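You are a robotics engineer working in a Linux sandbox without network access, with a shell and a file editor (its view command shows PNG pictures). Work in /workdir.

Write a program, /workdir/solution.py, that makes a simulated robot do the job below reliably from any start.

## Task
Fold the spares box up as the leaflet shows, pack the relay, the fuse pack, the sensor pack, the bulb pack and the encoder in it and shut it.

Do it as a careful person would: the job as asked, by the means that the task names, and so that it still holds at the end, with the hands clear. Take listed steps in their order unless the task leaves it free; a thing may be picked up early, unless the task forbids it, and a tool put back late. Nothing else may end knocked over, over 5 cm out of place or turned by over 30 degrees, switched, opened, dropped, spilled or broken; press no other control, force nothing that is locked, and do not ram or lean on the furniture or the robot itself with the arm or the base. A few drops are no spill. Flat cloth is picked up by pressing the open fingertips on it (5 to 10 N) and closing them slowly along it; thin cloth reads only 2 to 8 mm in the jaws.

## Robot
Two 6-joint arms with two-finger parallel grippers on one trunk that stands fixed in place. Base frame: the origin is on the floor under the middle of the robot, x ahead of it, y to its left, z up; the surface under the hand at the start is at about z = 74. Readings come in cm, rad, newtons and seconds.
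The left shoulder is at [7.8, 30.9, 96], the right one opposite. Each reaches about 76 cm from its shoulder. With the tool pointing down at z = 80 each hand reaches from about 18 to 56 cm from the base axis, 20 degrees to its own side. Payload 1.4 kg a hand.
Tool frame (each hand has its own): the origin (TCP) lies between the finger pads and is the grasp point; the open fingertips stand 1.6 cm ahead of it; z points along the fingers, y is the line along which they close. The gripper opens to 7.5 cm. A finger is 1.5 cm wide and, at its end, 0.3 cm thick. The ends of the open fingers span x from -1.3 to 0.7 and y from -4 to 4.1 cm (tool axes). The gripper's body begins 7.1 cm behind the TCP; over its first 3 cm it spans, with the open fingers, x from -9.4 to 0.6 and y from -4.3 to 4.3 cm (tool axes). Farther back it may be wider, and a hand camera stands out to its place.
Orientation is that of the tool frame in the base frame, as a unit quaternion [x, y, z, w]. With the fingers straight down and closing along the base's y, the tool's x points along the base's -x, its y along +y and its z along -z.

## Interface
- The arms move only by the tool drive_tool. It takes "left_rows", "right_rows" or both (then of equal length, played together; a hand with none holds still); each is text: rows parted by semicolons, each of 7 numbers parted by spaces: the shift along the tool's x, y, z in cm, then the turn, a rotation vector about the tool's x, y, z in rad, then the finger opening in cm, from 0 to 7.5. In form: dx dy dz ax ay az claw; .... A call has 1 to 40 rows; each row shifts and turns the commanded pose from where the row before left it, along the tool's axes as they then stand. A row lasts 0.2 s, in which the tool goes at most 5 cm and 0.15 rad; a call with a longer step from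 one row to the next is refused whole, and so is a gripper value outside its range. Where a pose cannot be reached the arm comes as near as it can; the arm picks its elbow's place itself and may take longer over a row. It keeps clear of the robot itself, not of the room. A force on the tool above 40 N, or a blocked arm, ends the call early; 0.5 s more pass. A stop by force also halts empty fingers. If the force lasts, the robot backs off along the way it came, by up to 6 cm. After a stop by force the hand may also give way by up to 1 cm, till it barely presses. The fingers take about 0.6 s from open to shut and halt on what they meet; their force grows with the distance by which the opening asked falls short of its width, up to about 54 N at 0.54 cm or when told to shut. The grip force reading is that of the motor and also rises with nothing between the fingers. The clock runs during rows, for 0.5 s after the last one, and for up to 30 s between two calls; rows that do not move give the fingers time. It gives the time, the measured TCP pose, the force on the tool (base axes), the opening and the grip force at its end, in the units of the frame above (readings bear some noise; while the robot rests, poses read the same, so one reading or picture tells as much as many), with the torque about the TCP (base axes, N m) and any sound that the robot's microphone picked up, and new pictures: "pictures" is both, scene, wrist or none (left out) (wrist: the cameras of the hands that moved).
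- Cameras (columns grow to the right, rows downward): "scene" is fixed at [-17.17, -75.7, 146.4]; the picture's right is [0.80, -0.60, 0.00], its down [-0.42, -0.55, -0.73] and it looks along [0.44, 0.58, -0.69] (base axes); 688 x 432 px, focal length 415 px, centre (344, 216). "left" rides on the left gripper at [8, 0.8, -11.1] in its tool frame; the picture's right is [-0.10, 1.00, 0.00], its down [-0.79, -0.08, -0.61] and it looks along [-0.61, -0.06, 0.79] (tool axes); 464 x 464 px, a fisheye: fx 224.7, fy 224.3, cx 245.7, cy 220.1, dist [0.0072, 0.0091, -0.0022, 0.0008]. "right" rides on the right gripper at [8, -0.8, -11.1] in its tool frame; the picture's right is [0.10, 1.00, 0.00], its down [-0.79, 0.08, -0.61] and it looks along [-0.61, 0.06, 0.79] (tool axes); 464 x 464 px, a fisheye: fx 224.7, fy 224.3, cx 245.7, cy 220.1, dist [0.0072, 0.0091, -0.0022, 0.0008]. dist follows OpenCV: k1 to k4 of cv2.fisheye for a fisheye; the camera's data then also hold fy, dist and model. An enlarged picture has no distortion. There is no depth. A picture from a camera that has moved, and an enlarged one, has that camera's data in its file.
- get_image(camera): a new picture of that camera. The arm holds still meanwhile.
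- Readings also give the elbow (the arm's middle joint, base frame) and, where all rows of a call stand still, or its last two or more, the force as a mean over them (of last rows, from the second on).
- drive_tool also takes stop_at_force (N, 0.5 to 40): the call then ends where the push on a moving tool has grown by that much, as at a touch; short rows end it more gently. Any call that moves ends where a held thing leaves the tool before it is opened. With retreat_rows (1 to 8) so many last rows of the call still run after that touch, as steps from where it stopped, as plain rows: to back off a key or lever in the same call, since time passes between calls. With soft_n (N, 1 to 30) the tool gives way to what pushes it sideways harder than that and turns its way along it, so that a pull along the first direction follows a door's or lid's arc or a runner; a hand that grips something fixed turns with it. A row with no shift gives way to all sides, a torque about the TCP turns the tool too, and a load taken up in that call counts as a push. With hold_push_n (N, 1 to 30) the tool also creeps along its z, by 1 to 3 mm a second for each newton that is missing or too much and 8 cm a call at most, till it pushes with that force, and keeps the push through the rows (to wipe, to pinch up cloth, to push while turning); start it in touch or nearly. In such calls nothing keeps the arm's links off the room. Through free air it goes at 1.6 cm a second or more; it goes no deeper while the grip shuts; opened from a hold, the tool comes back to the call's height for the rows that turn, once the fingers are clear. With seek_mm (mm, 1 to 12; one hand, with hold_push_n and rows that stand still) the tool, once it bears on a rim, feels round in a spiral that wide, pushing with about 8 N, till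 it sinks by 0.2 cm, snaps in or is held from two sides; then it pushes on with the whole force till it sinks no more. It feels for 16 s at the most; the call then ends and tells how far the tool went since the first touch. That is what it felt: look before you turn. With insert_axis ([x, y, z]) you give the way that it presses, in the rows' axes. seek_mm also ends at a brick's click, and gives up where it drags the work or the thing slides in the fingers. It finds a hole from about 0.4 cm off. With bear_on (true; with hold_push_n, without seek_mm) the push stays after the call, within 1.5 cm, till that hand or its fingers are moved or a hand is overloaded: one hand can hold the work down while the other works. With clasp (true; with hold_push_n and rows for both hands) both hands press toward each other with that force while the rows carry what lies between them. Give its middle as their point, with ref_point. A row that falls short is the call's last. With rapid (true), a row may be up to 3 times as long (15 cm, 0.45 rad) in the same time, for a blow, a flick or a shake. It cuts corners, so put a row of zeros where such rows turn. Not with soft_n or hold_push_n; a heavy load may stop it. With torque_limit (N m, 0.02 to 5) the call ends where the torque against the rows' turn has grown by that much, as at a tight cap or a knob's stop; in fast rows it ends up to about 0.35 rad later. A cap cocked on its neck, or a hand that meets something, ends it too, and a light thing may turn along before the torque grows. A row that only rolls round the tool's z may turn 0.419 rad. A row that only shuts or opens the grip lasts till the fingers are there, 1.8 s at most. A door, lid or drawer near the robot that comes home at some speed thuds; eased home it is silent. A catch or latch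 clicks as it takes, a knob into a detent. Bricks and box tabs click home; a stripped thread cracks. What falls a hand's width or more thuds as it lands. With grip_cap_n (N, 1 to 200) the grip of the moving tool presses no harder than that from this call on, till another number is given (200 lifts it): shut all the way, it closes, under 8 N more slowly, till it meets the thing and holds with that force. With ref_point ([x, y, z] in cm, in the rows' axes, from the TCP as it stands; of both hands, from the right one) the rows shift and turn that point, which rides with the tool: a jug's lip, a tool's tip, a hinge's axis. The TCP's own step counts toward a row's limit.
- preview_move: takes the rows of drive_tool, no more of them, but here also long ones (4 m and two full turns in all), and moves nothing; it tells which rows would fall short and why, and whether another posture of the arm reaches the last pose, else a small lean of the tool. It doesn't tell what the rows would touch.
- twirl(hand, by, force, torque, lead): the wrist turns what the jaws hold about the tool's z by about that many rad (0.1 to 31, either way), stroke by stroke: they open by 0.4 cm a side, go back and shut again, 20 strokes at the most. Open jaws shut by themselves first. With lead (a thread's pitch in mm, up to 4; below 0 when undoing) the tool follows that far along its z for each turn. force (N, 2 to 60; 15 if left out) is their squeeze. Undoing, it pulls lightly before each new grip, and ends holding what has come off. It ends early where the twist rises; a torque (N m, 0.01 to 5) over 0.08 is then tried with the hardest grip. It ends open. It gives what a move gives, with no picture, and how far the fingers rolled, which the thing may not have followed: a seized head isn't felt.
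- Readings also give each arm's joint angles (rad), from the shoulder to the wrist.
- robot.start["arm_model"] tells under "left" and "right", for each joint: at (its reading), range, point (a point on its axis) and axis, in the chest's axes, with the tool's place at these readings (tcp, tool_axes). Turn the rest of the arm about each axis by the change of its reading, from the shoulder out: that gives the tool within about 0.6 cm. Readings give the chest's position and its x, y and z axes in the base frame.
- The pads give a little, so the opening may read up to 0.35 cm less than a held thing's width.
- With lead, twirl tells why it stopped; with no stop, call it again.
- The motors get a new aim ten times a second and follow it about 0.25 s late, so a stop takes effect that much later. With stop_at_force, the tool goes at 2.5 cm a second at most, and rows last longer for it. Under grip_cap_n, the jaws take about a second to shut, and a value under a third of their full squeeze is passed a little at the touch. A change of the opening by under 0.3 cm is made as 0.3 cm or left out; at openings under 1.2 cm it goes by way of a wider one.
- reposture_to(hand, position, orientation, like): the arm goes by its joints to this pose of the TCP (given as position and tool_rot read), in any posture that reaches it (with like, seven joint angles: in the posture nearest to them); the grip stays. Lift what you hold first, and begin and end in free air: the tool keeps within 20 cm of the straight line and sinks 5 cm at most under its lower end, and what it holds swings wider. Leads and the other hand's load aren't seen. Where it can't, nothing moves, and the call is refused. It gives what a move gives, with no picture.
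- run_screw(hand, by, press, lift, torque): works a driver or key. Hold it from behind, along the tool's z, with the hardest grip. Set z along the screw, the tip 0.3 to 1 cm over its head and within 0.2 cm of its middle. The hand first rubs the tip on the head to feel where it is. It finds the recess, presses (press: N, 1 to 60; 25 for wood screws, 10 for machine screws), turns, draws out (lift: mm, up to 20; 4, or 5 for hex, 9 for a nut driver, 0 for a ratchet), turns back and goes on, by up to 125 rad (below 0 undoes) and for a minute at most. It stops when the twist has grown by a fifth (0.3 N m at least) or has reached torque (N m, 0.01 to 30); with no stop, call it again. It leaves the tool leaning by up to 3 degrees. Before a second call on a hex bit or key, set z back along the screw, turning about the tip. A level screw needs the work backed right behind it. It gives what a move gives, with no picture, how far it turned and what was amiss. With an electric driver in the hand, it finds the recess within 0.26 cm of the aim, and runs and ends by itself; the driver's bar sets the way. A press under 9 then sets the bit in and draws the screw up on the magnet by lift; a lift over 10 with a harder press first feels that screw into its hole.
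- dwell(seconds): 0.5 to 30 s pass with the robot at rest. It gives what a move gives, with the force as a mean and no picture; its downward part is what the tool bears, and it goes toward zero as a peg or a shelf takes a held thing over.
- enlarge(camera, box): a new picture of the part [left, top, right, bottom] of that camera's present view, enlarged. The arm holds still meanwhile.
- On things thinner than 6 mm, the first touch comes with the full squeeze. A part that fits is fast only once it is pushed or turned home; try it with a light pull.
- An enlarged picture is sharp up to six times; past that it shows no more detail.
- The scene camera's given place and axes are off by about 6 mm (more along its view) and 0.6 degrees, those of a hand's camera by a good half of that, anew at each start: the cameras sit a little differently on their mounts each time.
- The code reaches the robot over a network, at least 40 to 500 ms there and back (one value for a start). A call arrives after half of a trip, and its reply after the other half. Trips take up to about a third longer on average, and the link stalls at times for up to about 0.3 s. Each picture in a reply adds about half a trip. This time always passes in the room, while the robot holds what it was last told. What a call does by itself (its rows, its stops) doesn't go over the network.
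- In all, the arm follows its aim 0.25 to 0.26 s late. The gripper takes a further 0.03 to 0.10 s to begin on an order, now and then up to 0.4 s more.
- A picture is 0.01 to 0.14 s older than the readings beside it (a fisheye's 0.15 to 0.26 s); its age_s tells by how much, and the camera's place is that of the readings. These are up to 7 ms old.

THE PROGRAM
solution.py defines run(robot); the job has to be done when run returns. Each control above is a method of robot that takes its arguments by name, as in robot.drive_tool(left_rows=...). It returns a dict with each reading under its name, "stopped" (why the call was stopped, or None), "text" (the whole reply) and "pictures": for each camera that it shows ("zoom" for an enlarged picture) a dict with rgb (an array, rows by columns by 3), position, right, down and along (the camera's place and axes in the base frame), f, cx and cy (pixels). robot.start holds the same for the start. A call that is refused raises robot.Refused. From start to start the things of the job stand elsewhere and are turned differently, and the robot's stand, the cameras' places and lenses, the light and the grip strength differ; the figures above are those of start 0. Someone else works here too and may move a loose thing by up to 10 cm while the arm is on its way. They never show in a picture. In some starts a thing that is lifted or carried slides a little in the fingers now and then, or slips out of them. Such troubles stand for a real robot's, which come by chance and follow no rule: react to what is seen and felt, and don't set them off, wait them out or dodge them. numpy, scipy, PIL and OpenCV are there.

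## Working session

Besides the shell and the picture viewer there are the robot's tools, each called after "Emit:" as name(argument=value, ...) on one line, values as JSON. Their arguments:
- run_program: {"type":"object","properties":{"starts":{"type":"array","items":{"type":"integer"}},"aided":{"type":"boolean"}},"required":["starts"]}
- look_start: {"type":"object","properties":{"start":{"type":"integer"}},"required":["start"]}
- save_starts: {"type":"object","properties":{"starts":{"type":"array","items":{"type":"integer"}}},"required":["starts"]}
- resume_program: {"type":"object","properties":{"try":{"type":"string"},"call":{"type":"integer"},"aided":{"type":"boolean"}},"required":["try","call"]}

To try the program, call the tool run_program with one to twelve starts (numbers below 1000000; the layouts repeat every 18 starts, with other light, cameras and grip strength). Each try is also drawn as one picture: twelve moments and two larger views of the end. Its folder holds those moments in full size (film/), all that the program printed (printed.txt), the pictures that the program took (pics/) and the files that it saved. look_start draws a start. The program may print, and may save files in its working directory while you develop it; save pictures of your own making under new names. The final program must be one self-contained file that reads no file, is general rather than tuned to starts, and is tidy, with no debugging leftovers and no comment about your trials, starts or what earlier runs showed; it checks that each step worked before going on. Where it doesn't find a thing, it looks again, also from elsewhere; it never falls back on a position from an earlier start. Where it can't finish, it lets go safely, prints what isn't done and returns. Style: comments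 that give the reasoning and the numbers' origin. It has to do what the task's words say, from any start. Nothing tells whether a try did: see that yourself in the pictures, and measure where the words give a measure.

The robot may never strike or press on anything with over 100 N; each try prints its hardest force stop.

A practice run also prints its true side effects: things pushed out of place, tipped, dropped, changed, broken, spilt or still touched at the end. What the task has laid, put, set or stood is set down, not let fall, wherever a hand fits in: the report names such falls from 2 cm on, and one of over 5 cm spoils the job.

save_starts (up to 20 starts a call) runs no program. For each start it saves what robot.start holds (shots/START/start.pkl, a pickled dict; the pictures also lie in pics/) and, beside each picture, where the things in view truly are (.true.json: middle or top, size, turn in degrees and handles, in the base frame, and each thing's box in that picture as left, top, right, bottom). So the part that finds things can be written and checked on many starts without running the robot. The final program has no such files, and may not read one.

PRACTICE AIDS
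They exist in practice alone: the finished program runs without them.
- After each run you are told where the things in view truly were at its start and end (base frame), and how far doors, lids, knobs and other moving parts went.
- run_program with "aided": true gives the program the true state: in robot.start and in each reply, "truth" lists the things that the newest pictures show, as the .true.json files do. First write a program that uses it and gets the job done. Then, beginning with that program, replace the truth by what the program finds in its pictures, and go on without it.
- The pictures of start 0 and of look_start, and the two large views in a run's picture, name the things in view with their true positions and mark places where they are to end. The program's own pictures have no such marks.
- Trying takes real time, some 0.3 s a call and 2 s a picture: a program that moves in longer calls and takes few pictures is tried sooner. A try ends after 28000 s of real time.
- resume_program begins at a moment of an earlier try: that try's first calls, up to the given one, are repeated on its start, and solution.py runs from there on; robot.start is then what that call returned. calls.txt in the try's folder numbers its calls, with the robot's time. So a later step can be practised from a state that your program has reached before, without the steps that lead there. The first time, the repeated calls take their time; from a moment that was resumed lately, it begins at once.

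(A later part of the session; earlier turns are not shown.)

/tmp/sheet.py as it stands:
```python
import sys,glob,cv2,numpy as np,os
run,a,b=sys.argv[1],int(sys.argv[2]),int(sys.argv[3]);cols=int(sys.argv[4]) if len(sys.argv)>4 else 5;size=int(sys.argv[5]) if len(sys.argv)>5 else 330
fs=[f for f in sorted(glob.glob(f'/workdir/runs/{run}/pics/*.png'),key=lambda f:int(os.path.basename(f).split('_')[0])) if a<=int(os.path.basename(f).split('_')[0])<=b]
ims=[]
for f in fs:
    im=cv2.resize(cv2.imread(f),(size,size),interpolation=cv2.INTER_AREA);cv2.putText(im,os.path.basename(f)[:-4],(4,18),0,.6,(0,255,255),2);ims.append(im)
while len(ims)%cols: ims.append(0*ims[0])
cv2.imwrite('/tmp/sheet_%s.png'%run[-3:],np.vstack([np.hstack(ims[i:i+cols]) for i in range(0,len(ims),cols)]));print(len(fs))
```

View /tmp/sheet_105.png

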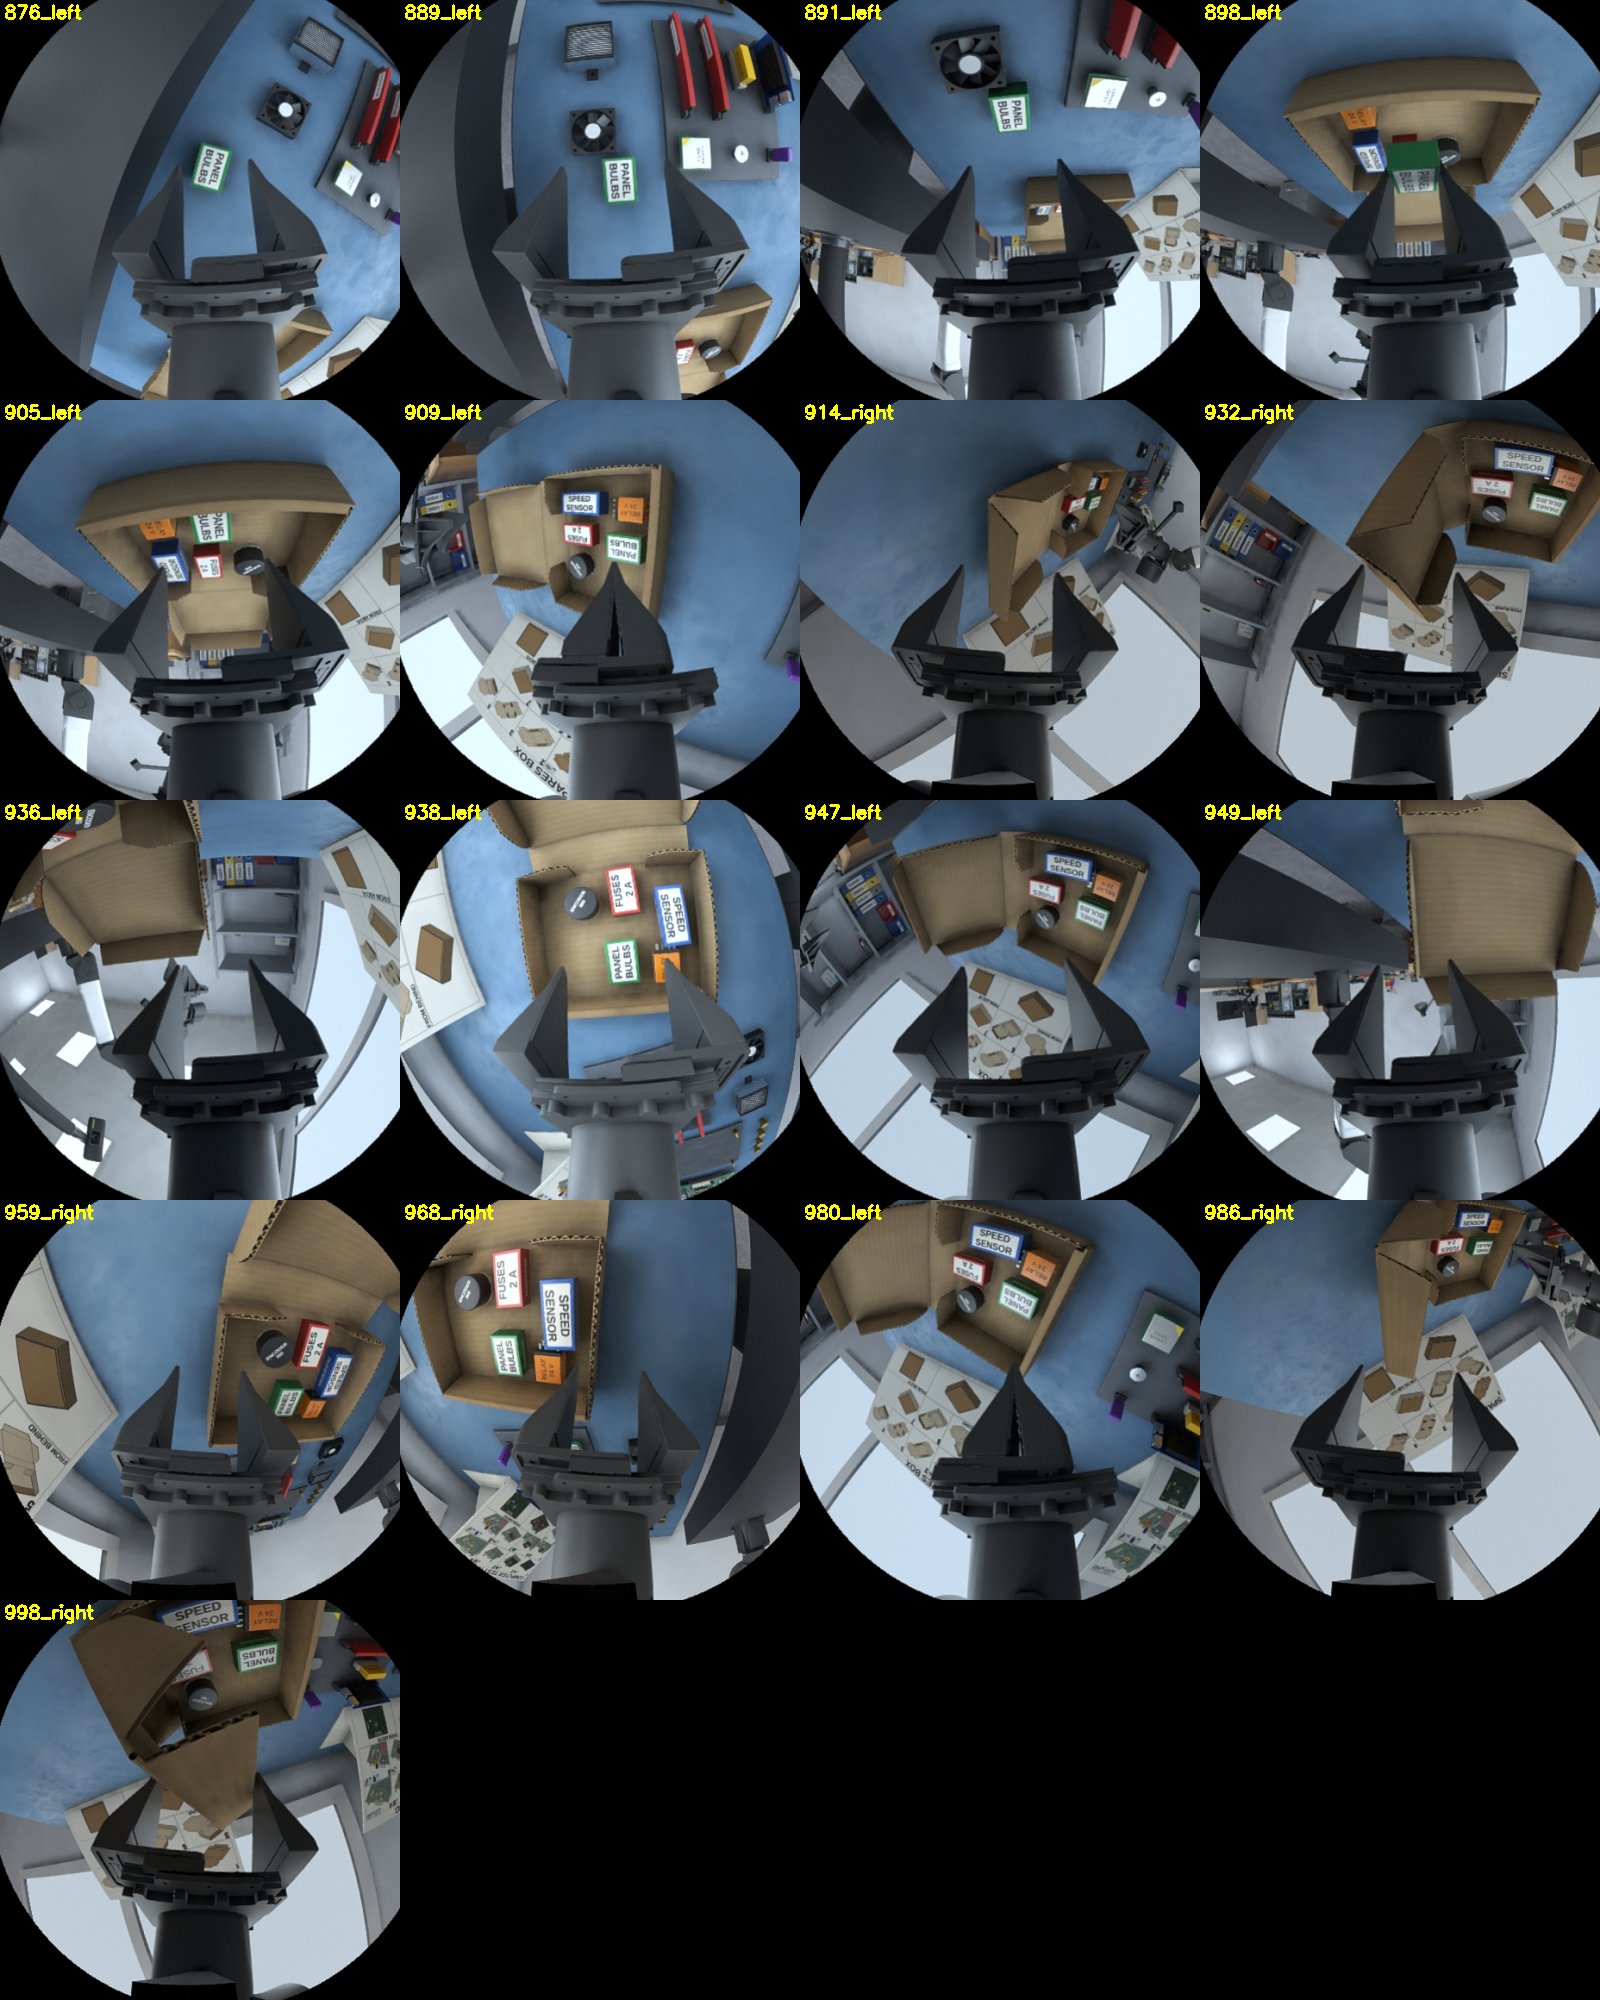

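View /tmp/sheet_104.png

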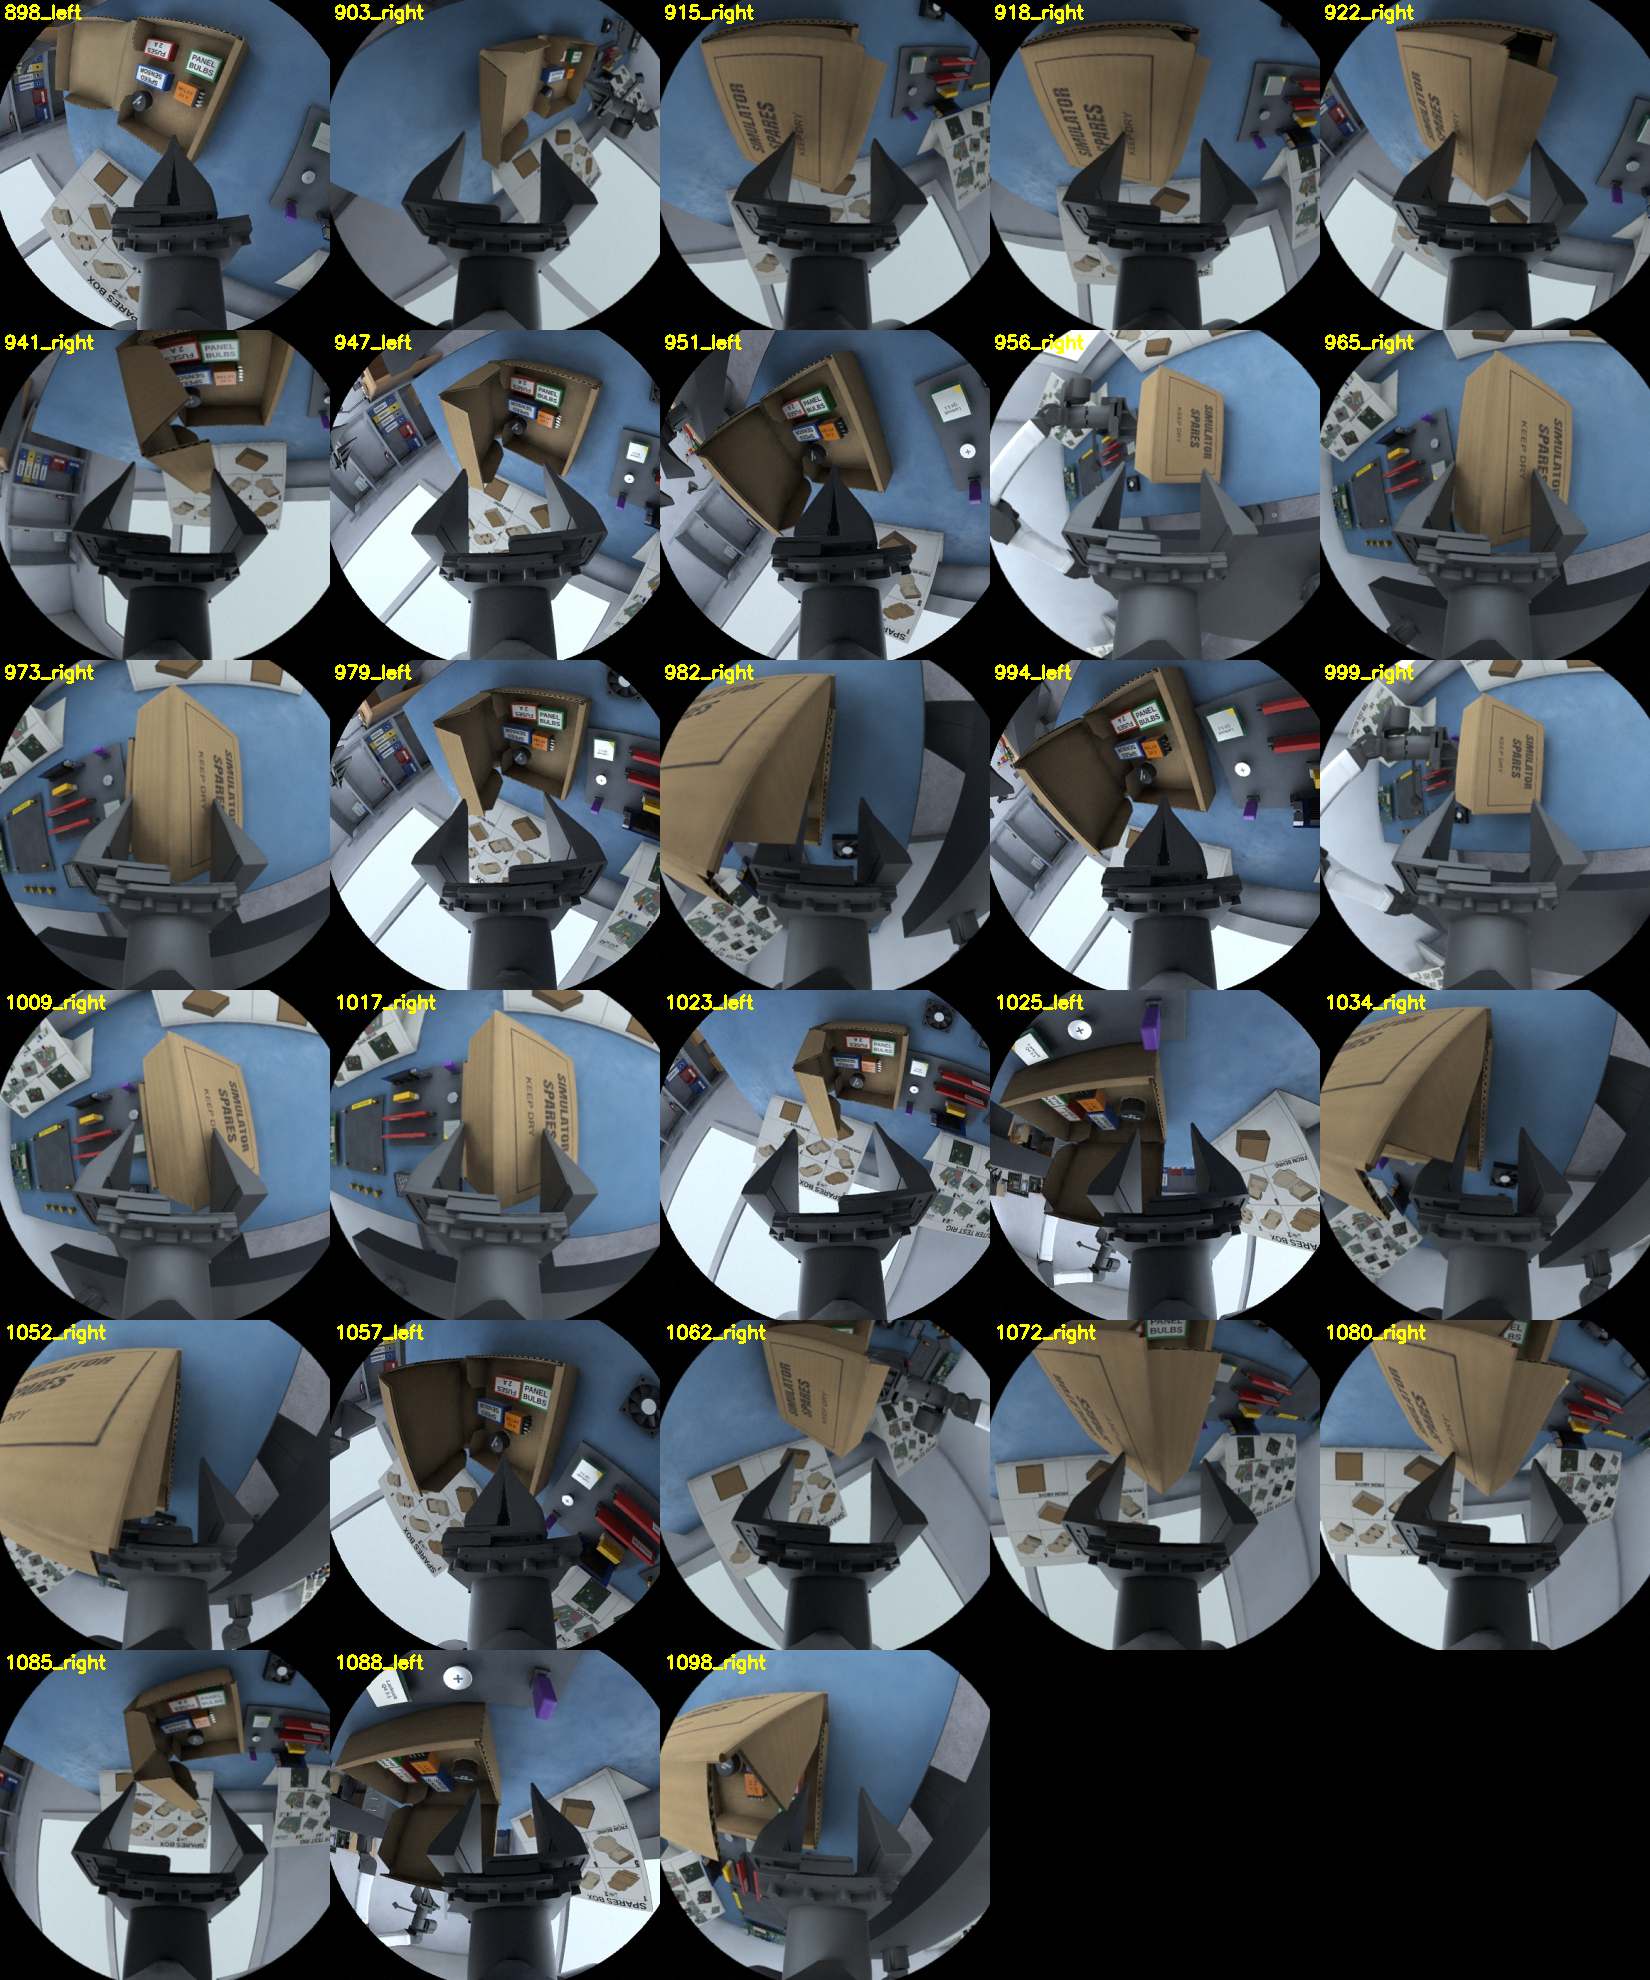

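View /tmp/sheet_103.png

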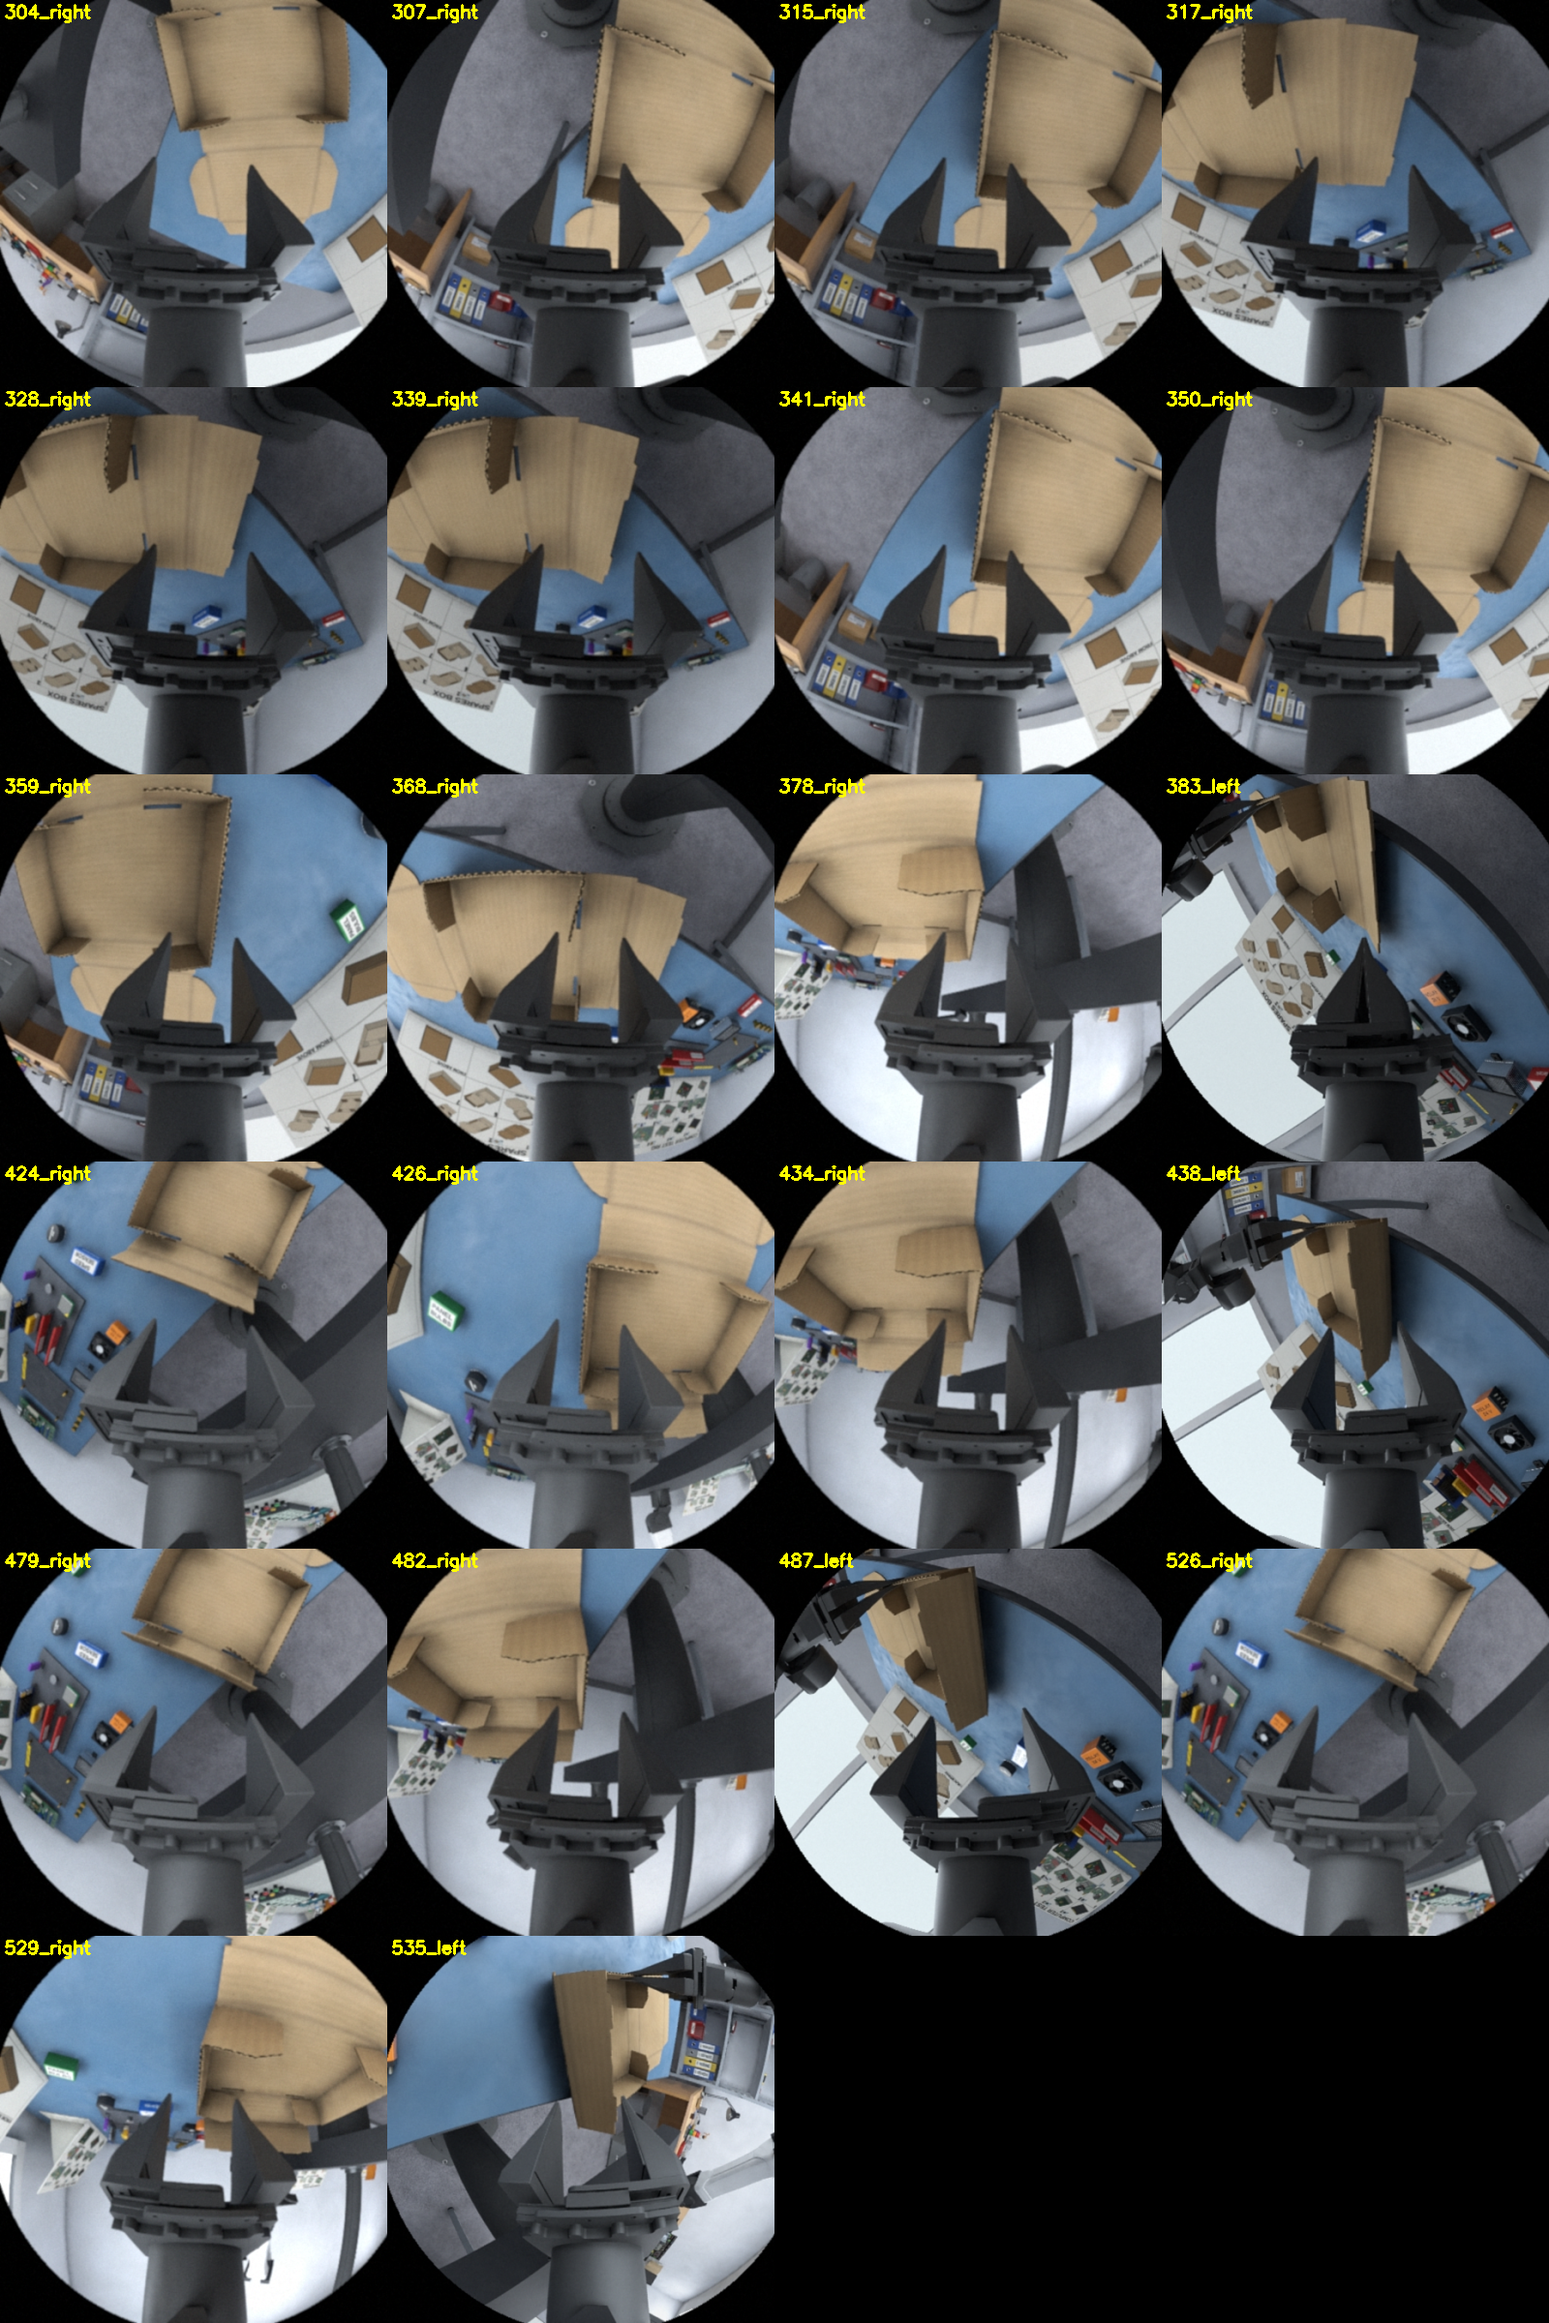

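```bash
cd /workdir; ls runs/059_start105/pics | grep png | sort -n | tail -12 | tr '\n' ' '; python3 /tmp/sheet.py 059_start105 986 1200 3 464; cat > /tmp/pick.py <<'EOF'
import sys,glob,cv2,numpy as np,os
out,cols,size=sys.argv[1],int(sys.argv[2]),int(sys.argv[3]);ims=[]
for spec in sys.argv[4:]:
    r,n,*box=spec.split(':');f=glob.glob(f'/workdir/runs/059_start{r}/pics/{int(n):03d}_*.png')[0];im=cv2.imread(f)
    if box: x,y,w=map(int,box);im=im[y:y+w,x:x+w]
    im=cv2.resize(im,(size,size),interpolation=cv2.INTER_CUBIC);cv2.putText(im,r+' '+os.path.basename(f)[:-4],(4,18),0,.6,(0,255,255),2);ims.append(im)
while len(ims)%cols: ims.append(0*ims[0])
cv2.imwrite(out,np.vstack([np.hstack(ims[i:i+cols]) for i in range(0,len(ims),cols)]))
EOF
python3 /tmp/pick.py /tmp/a.png 3 500 104:903:130:10:280 104:915:30:0:340 104:918:30:0:340 104:922:30:0:340 104:941:100:0:330 104:947:130:0:300; grep -n "" runs/059_start104/calls.txt | awk -F'[: ]' '$2>850 && $2<900 {printf "%s:%s:%s ", $2,$3,substr($5,1,3)}'
```

```text
936_left.png 938_left.png 947_left.png 949_left.png 959_right.png 968_right.png 980_left.png 986_right.png 998_right.png 1006_right.png 1010_right.png 1028_left.png 5
851:1842.4:dri 852:1844.7:dri 853:1845.5:dri 854:1846.4:dri 855:1847.2:dri 856:1849.2:dri 857:1850.8:dri 858:1852.6:dri 859:1854.8:dri 860:1857.4:dri 861:1859.8:dri 862:1861.8:dri 863:1863.9:dri 864:1865.7:dri 865:1866.8:dri 866:1869.0:dri 867:1870.2:dri 868:1871.5:dri 869:1872.7:dri 870:1883.3:dwe 871:1886.0:dri 872:1888.0:dri 873:1888.9:dri 874:1892.9:dri 875:1894.2:dri 876:1896.6:dri 877:1900.0:dri 878:1902.8:dri 879:1903.7:dri 880:1907.4:dri 881:1908.8:dri 882:1914.5:dri 883:1915.3:dri 884:1916.8:dri 885:1917.6:dri 886:1918.4:dri 887:1920.5:dri 888:1921.3:dri 889:1922.9:dri 890:1923.7:dri 891:1924.8:dri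 892:1926.0:dri 893:1928.9:dri 894:1930.5:dri 895:1931.6:dri 896:1934.4:dri 897:1935.3:dri 898:1937.5:dri 899:1938.6:dri 
```

View /tmp/sheet_105.png

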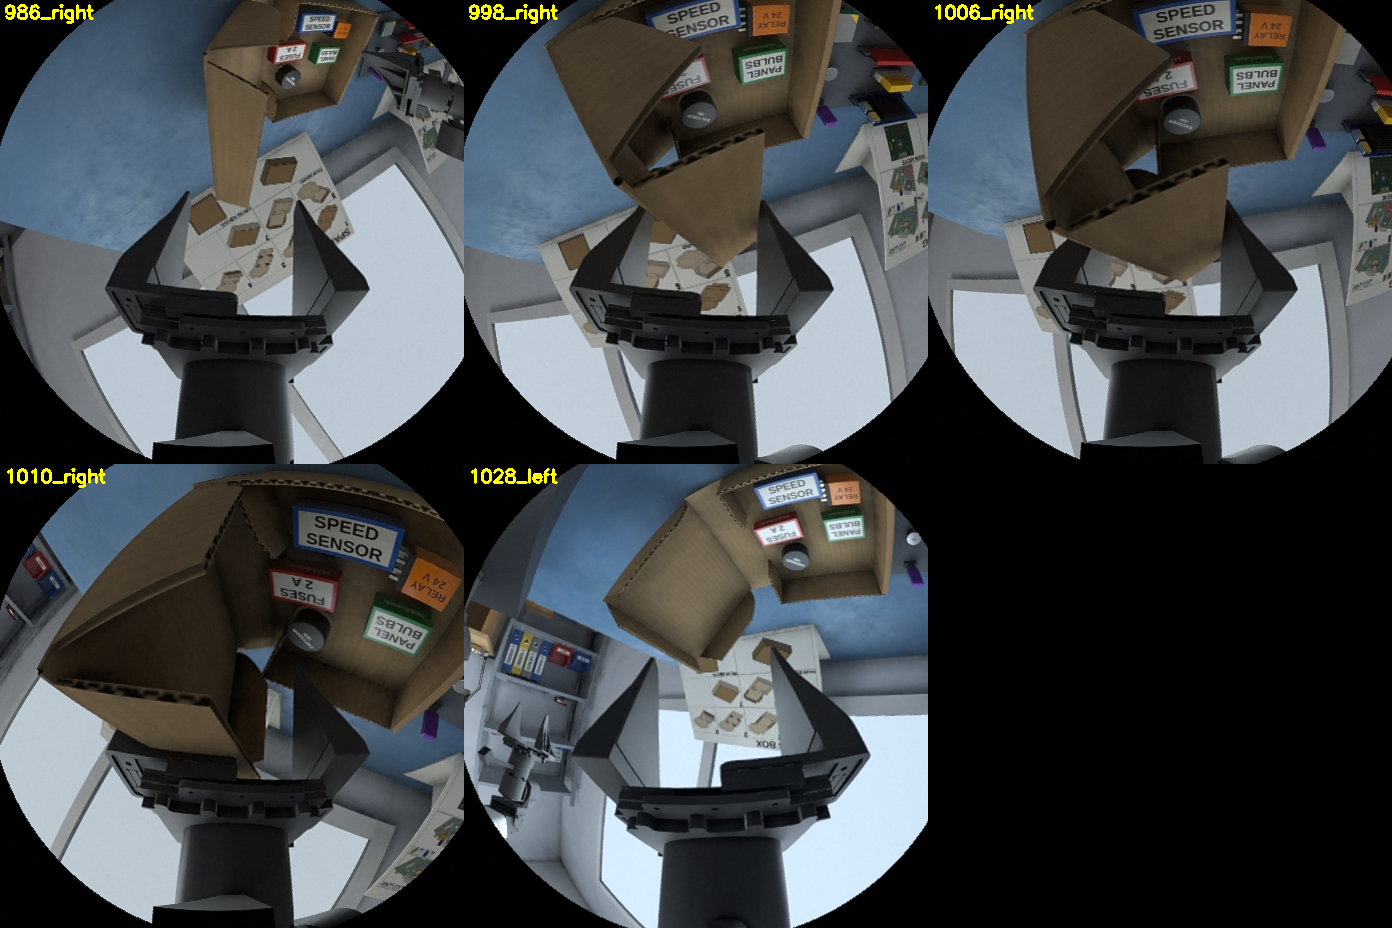

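View /tmp/a.png

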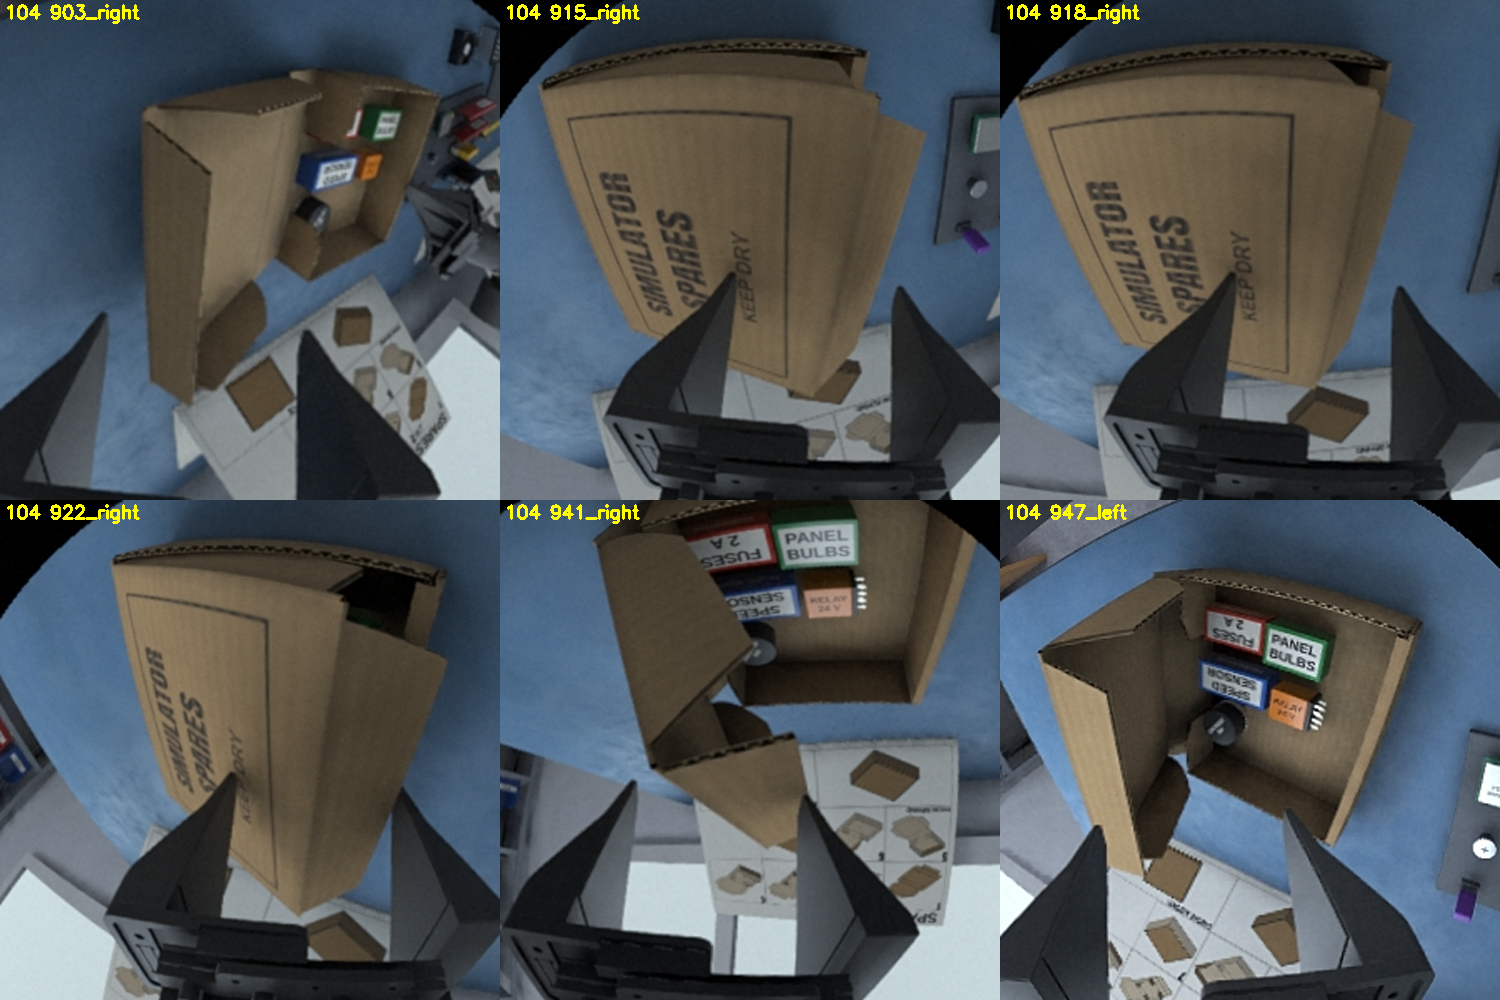

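```bash
cd /workdir/tools; cat common.py; sed -n 1,40p i2.py; cat ck.py | head -40
```

```text
import sys,json,glob,pickle,time,numpy as np,cv2
np.set_printoptions(precision=2,suppress=True,linewidth=200)
def load_src(*names):
    g={}
    for n in names:
        f=glob.glob('/workdir/src/'+n+'*.py')[0]
        exec(compile(open(f).read(),f,'exec'),g)
    return g
def pic(path):
    d=json.load(open(path[:-4]+'.json'));d['rgb']=cv2.imread(path)[...,::-1].copy();return d
def sheet(ims,cols,path,scale=1):
    ims=[cv2.resize(i,None,fx=scale,fy=scale,interpolation=cv2.INTER_AREA) if scale!=1 else i for i in ims]
    h=max(i.shape[0] for i in ims);w=max(i.shape[1] for i in ims)
    W=np.zeros((h*((len(ims)+cols-1)//cols),w*cols,3),np.uint8)
    for k,i in enumerate(ims): W[k//cols*h:k//cols*h+i.shape[0],k%cols*w:k%cols*w+i.shape[1]]=i
    cv2.imwrite(path,W[...,::-1])
def truth0(s):
    T={}
    for c in ['scene','left','right']:
        for t in json.load(open(f'/workdir/shots/{s}/pics/000_{c}.true.json'))['things']: T.setdefault(t['name'],t)
    return T
def start(s): return pickle.load(open(f'/workdir/shots/{s}/start.pkl','rb'))
from common import *
g=load_src('a','b','c','d','e');globals().update(g)
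from multiprocessing import Pool
cv2.setNumThreads(1)
def views(run):
    d0=f'../runs/{run}/';s=int(run.split('start')[1]);st=start(s)
    c=pickle.load(open(glob.glob(d0+'ck_*_survey.pkl')[0],'rb'))[6];H=c[2]['hands'][2] if 'hands' in c[2] else c[2]
    arms={}
    for h in HANDS:
        a=object.__new__(Arm);a.__dict__.update(H['arm'][h][2]);arms[h]=a
    V=[]
    b=[arms[h].balls(arms[h].joints(st[h+'_joint angles']),OPEN) for h in HANDS]
    V.append(View(st['pictures']['scene'],camera_pose(st['pictures']['scene']),np.vstack([x[0] for x in b]),np.concatenate([x[1] for x in b])+2.5))
    for f in sorted(glob.glob(d0+'pics/*.png'))[3:19]:
        p=pic(f);a=arms[f.split('_')[-1][:-4]];cal=a.cal;a.cal=0*cal;q=a.solve(camera_pose(p)@inv(a.mount));a.cal=cal
        c,r=a.balls(q,OPEN);V.append(View(p,a.camera(q),c,r+.5))
    return V,Box(H['box'][2]['base']),s,arms
def one(run):
    V,blank,s,_=views(run);T=truth0(s);room=Room(V,blank);items=[];out=run;t0=time.time()
    for n in SIZES:
        P=find_item(V,n,room,items)
        if P is not None: items.append(Item(n,P))
        off=blank.base[:2,3]-T['spares box']['centre'][:2]
        out+=' | '+n[:3]+(' none' if P is None else ' %s ?'%P[:2,3].round() if n not in T else ' %.1f %.0f'%(norm(P[:2,3]-off-T[n]['centre'][:2]),(heading(P)-T[n]['yaw']+90)%180-90))
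        if n in T and abs(np.array(T[n]['size'])-SIZES[n]).max()>.05: out+='SIZE'
    room=Room(V,blank,items)
    im=np.zeros(GRID.shape,np.uint8);im[room.inland>0]=(60,90,160);im[room.things]=(0,200,0);im[room.to_tall==0]=(255,255,255)
    for P,col in [(blank.cloud(),(255,200,0))]+[(i.cloud(),(255,0,0)) for i in items]:
        c=np.clip(np.round((P[:,:2]-CORNER)/CELL).astype(int),0,[219,319]);im[c[:,0],c[:,1]]=col
    return out+' %.1fs'%(time.time()-t0),im[::-1,::-1][:180,20:260]
RUNS=['045_start%d'%s for s in (0,1,2,4,6,9,11,14)]+['036_start%d'%s for s in (3,5,8,17)]
if __name__=='__main__':
    R=Pool(2).map(one,RUNS)
    for r in R: print(r[0])
    sheet([r[1] for r in R],4,'../pics/a.png',2)
# loads a checkpoint of a real run as a job that can plan
import sys,pickle,glob,os,builtins
from common import *
os.makedirs('/tmp/ck',exist_ok=True);os.chdir('/tmp/ck')
G=load_src(*'abcdefghijk');exec(open('/workdir/dev3/hooks.py').read(),G);G['print']=builtins.print
globals().update({k:v for k,v in G.items() if not k.startswith('__') and k not in('start','run','look','save')})
class Dummy:
    def __init__(s,st): s.start=st;s.Refused=Exception
def job_at(run,tag):
    c=pickle.load(open(glob.glob('/workdir/runs/%s/ck_*_%s.pkl'%(run,tag))[0],'rb'))
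    return revive(c,Spy(Dummy(start(int(run.split('start')[1])%18))))
def survey_views(run):
    job=job_at(run,'s1');arms=job.hands.arm;n=int(glob.glob('/workdir/runs/%s/ck_*_s1.pkl'%run)[0].split('_')[-2]);V=[]
    st=start(int(run.split('start')[1])%18);b=[arms[h].balls(arms[h].joints(st[h+'_joint angles']),OPEN) for h in HANDS]
    for f in sorted(glob.glob('/workdir/runs/%s/pics/*.png'%run))[3:]:
        k=int(os.path.basename(f)[:3]);cam=f.split('_')[-1][:-4];p=pic(f)
        if k>n: break
        if k==1: V.append(View(p,camera_pose(p),np.vstack([x[0] for x in b]),np.concatenate([x[1] for x in b])+2))
        elif cam!='scene' and k>4:
            a=arms[cam];cal=a.cal;a.cal=0*cal;q=a.solve(camera_pose(p)@inv(a.mount));a.cal=cal
            c,r=a.balls(q,OPEN);V.append(View(p,a.camera(q),c,r+.5))
    return job,V
```

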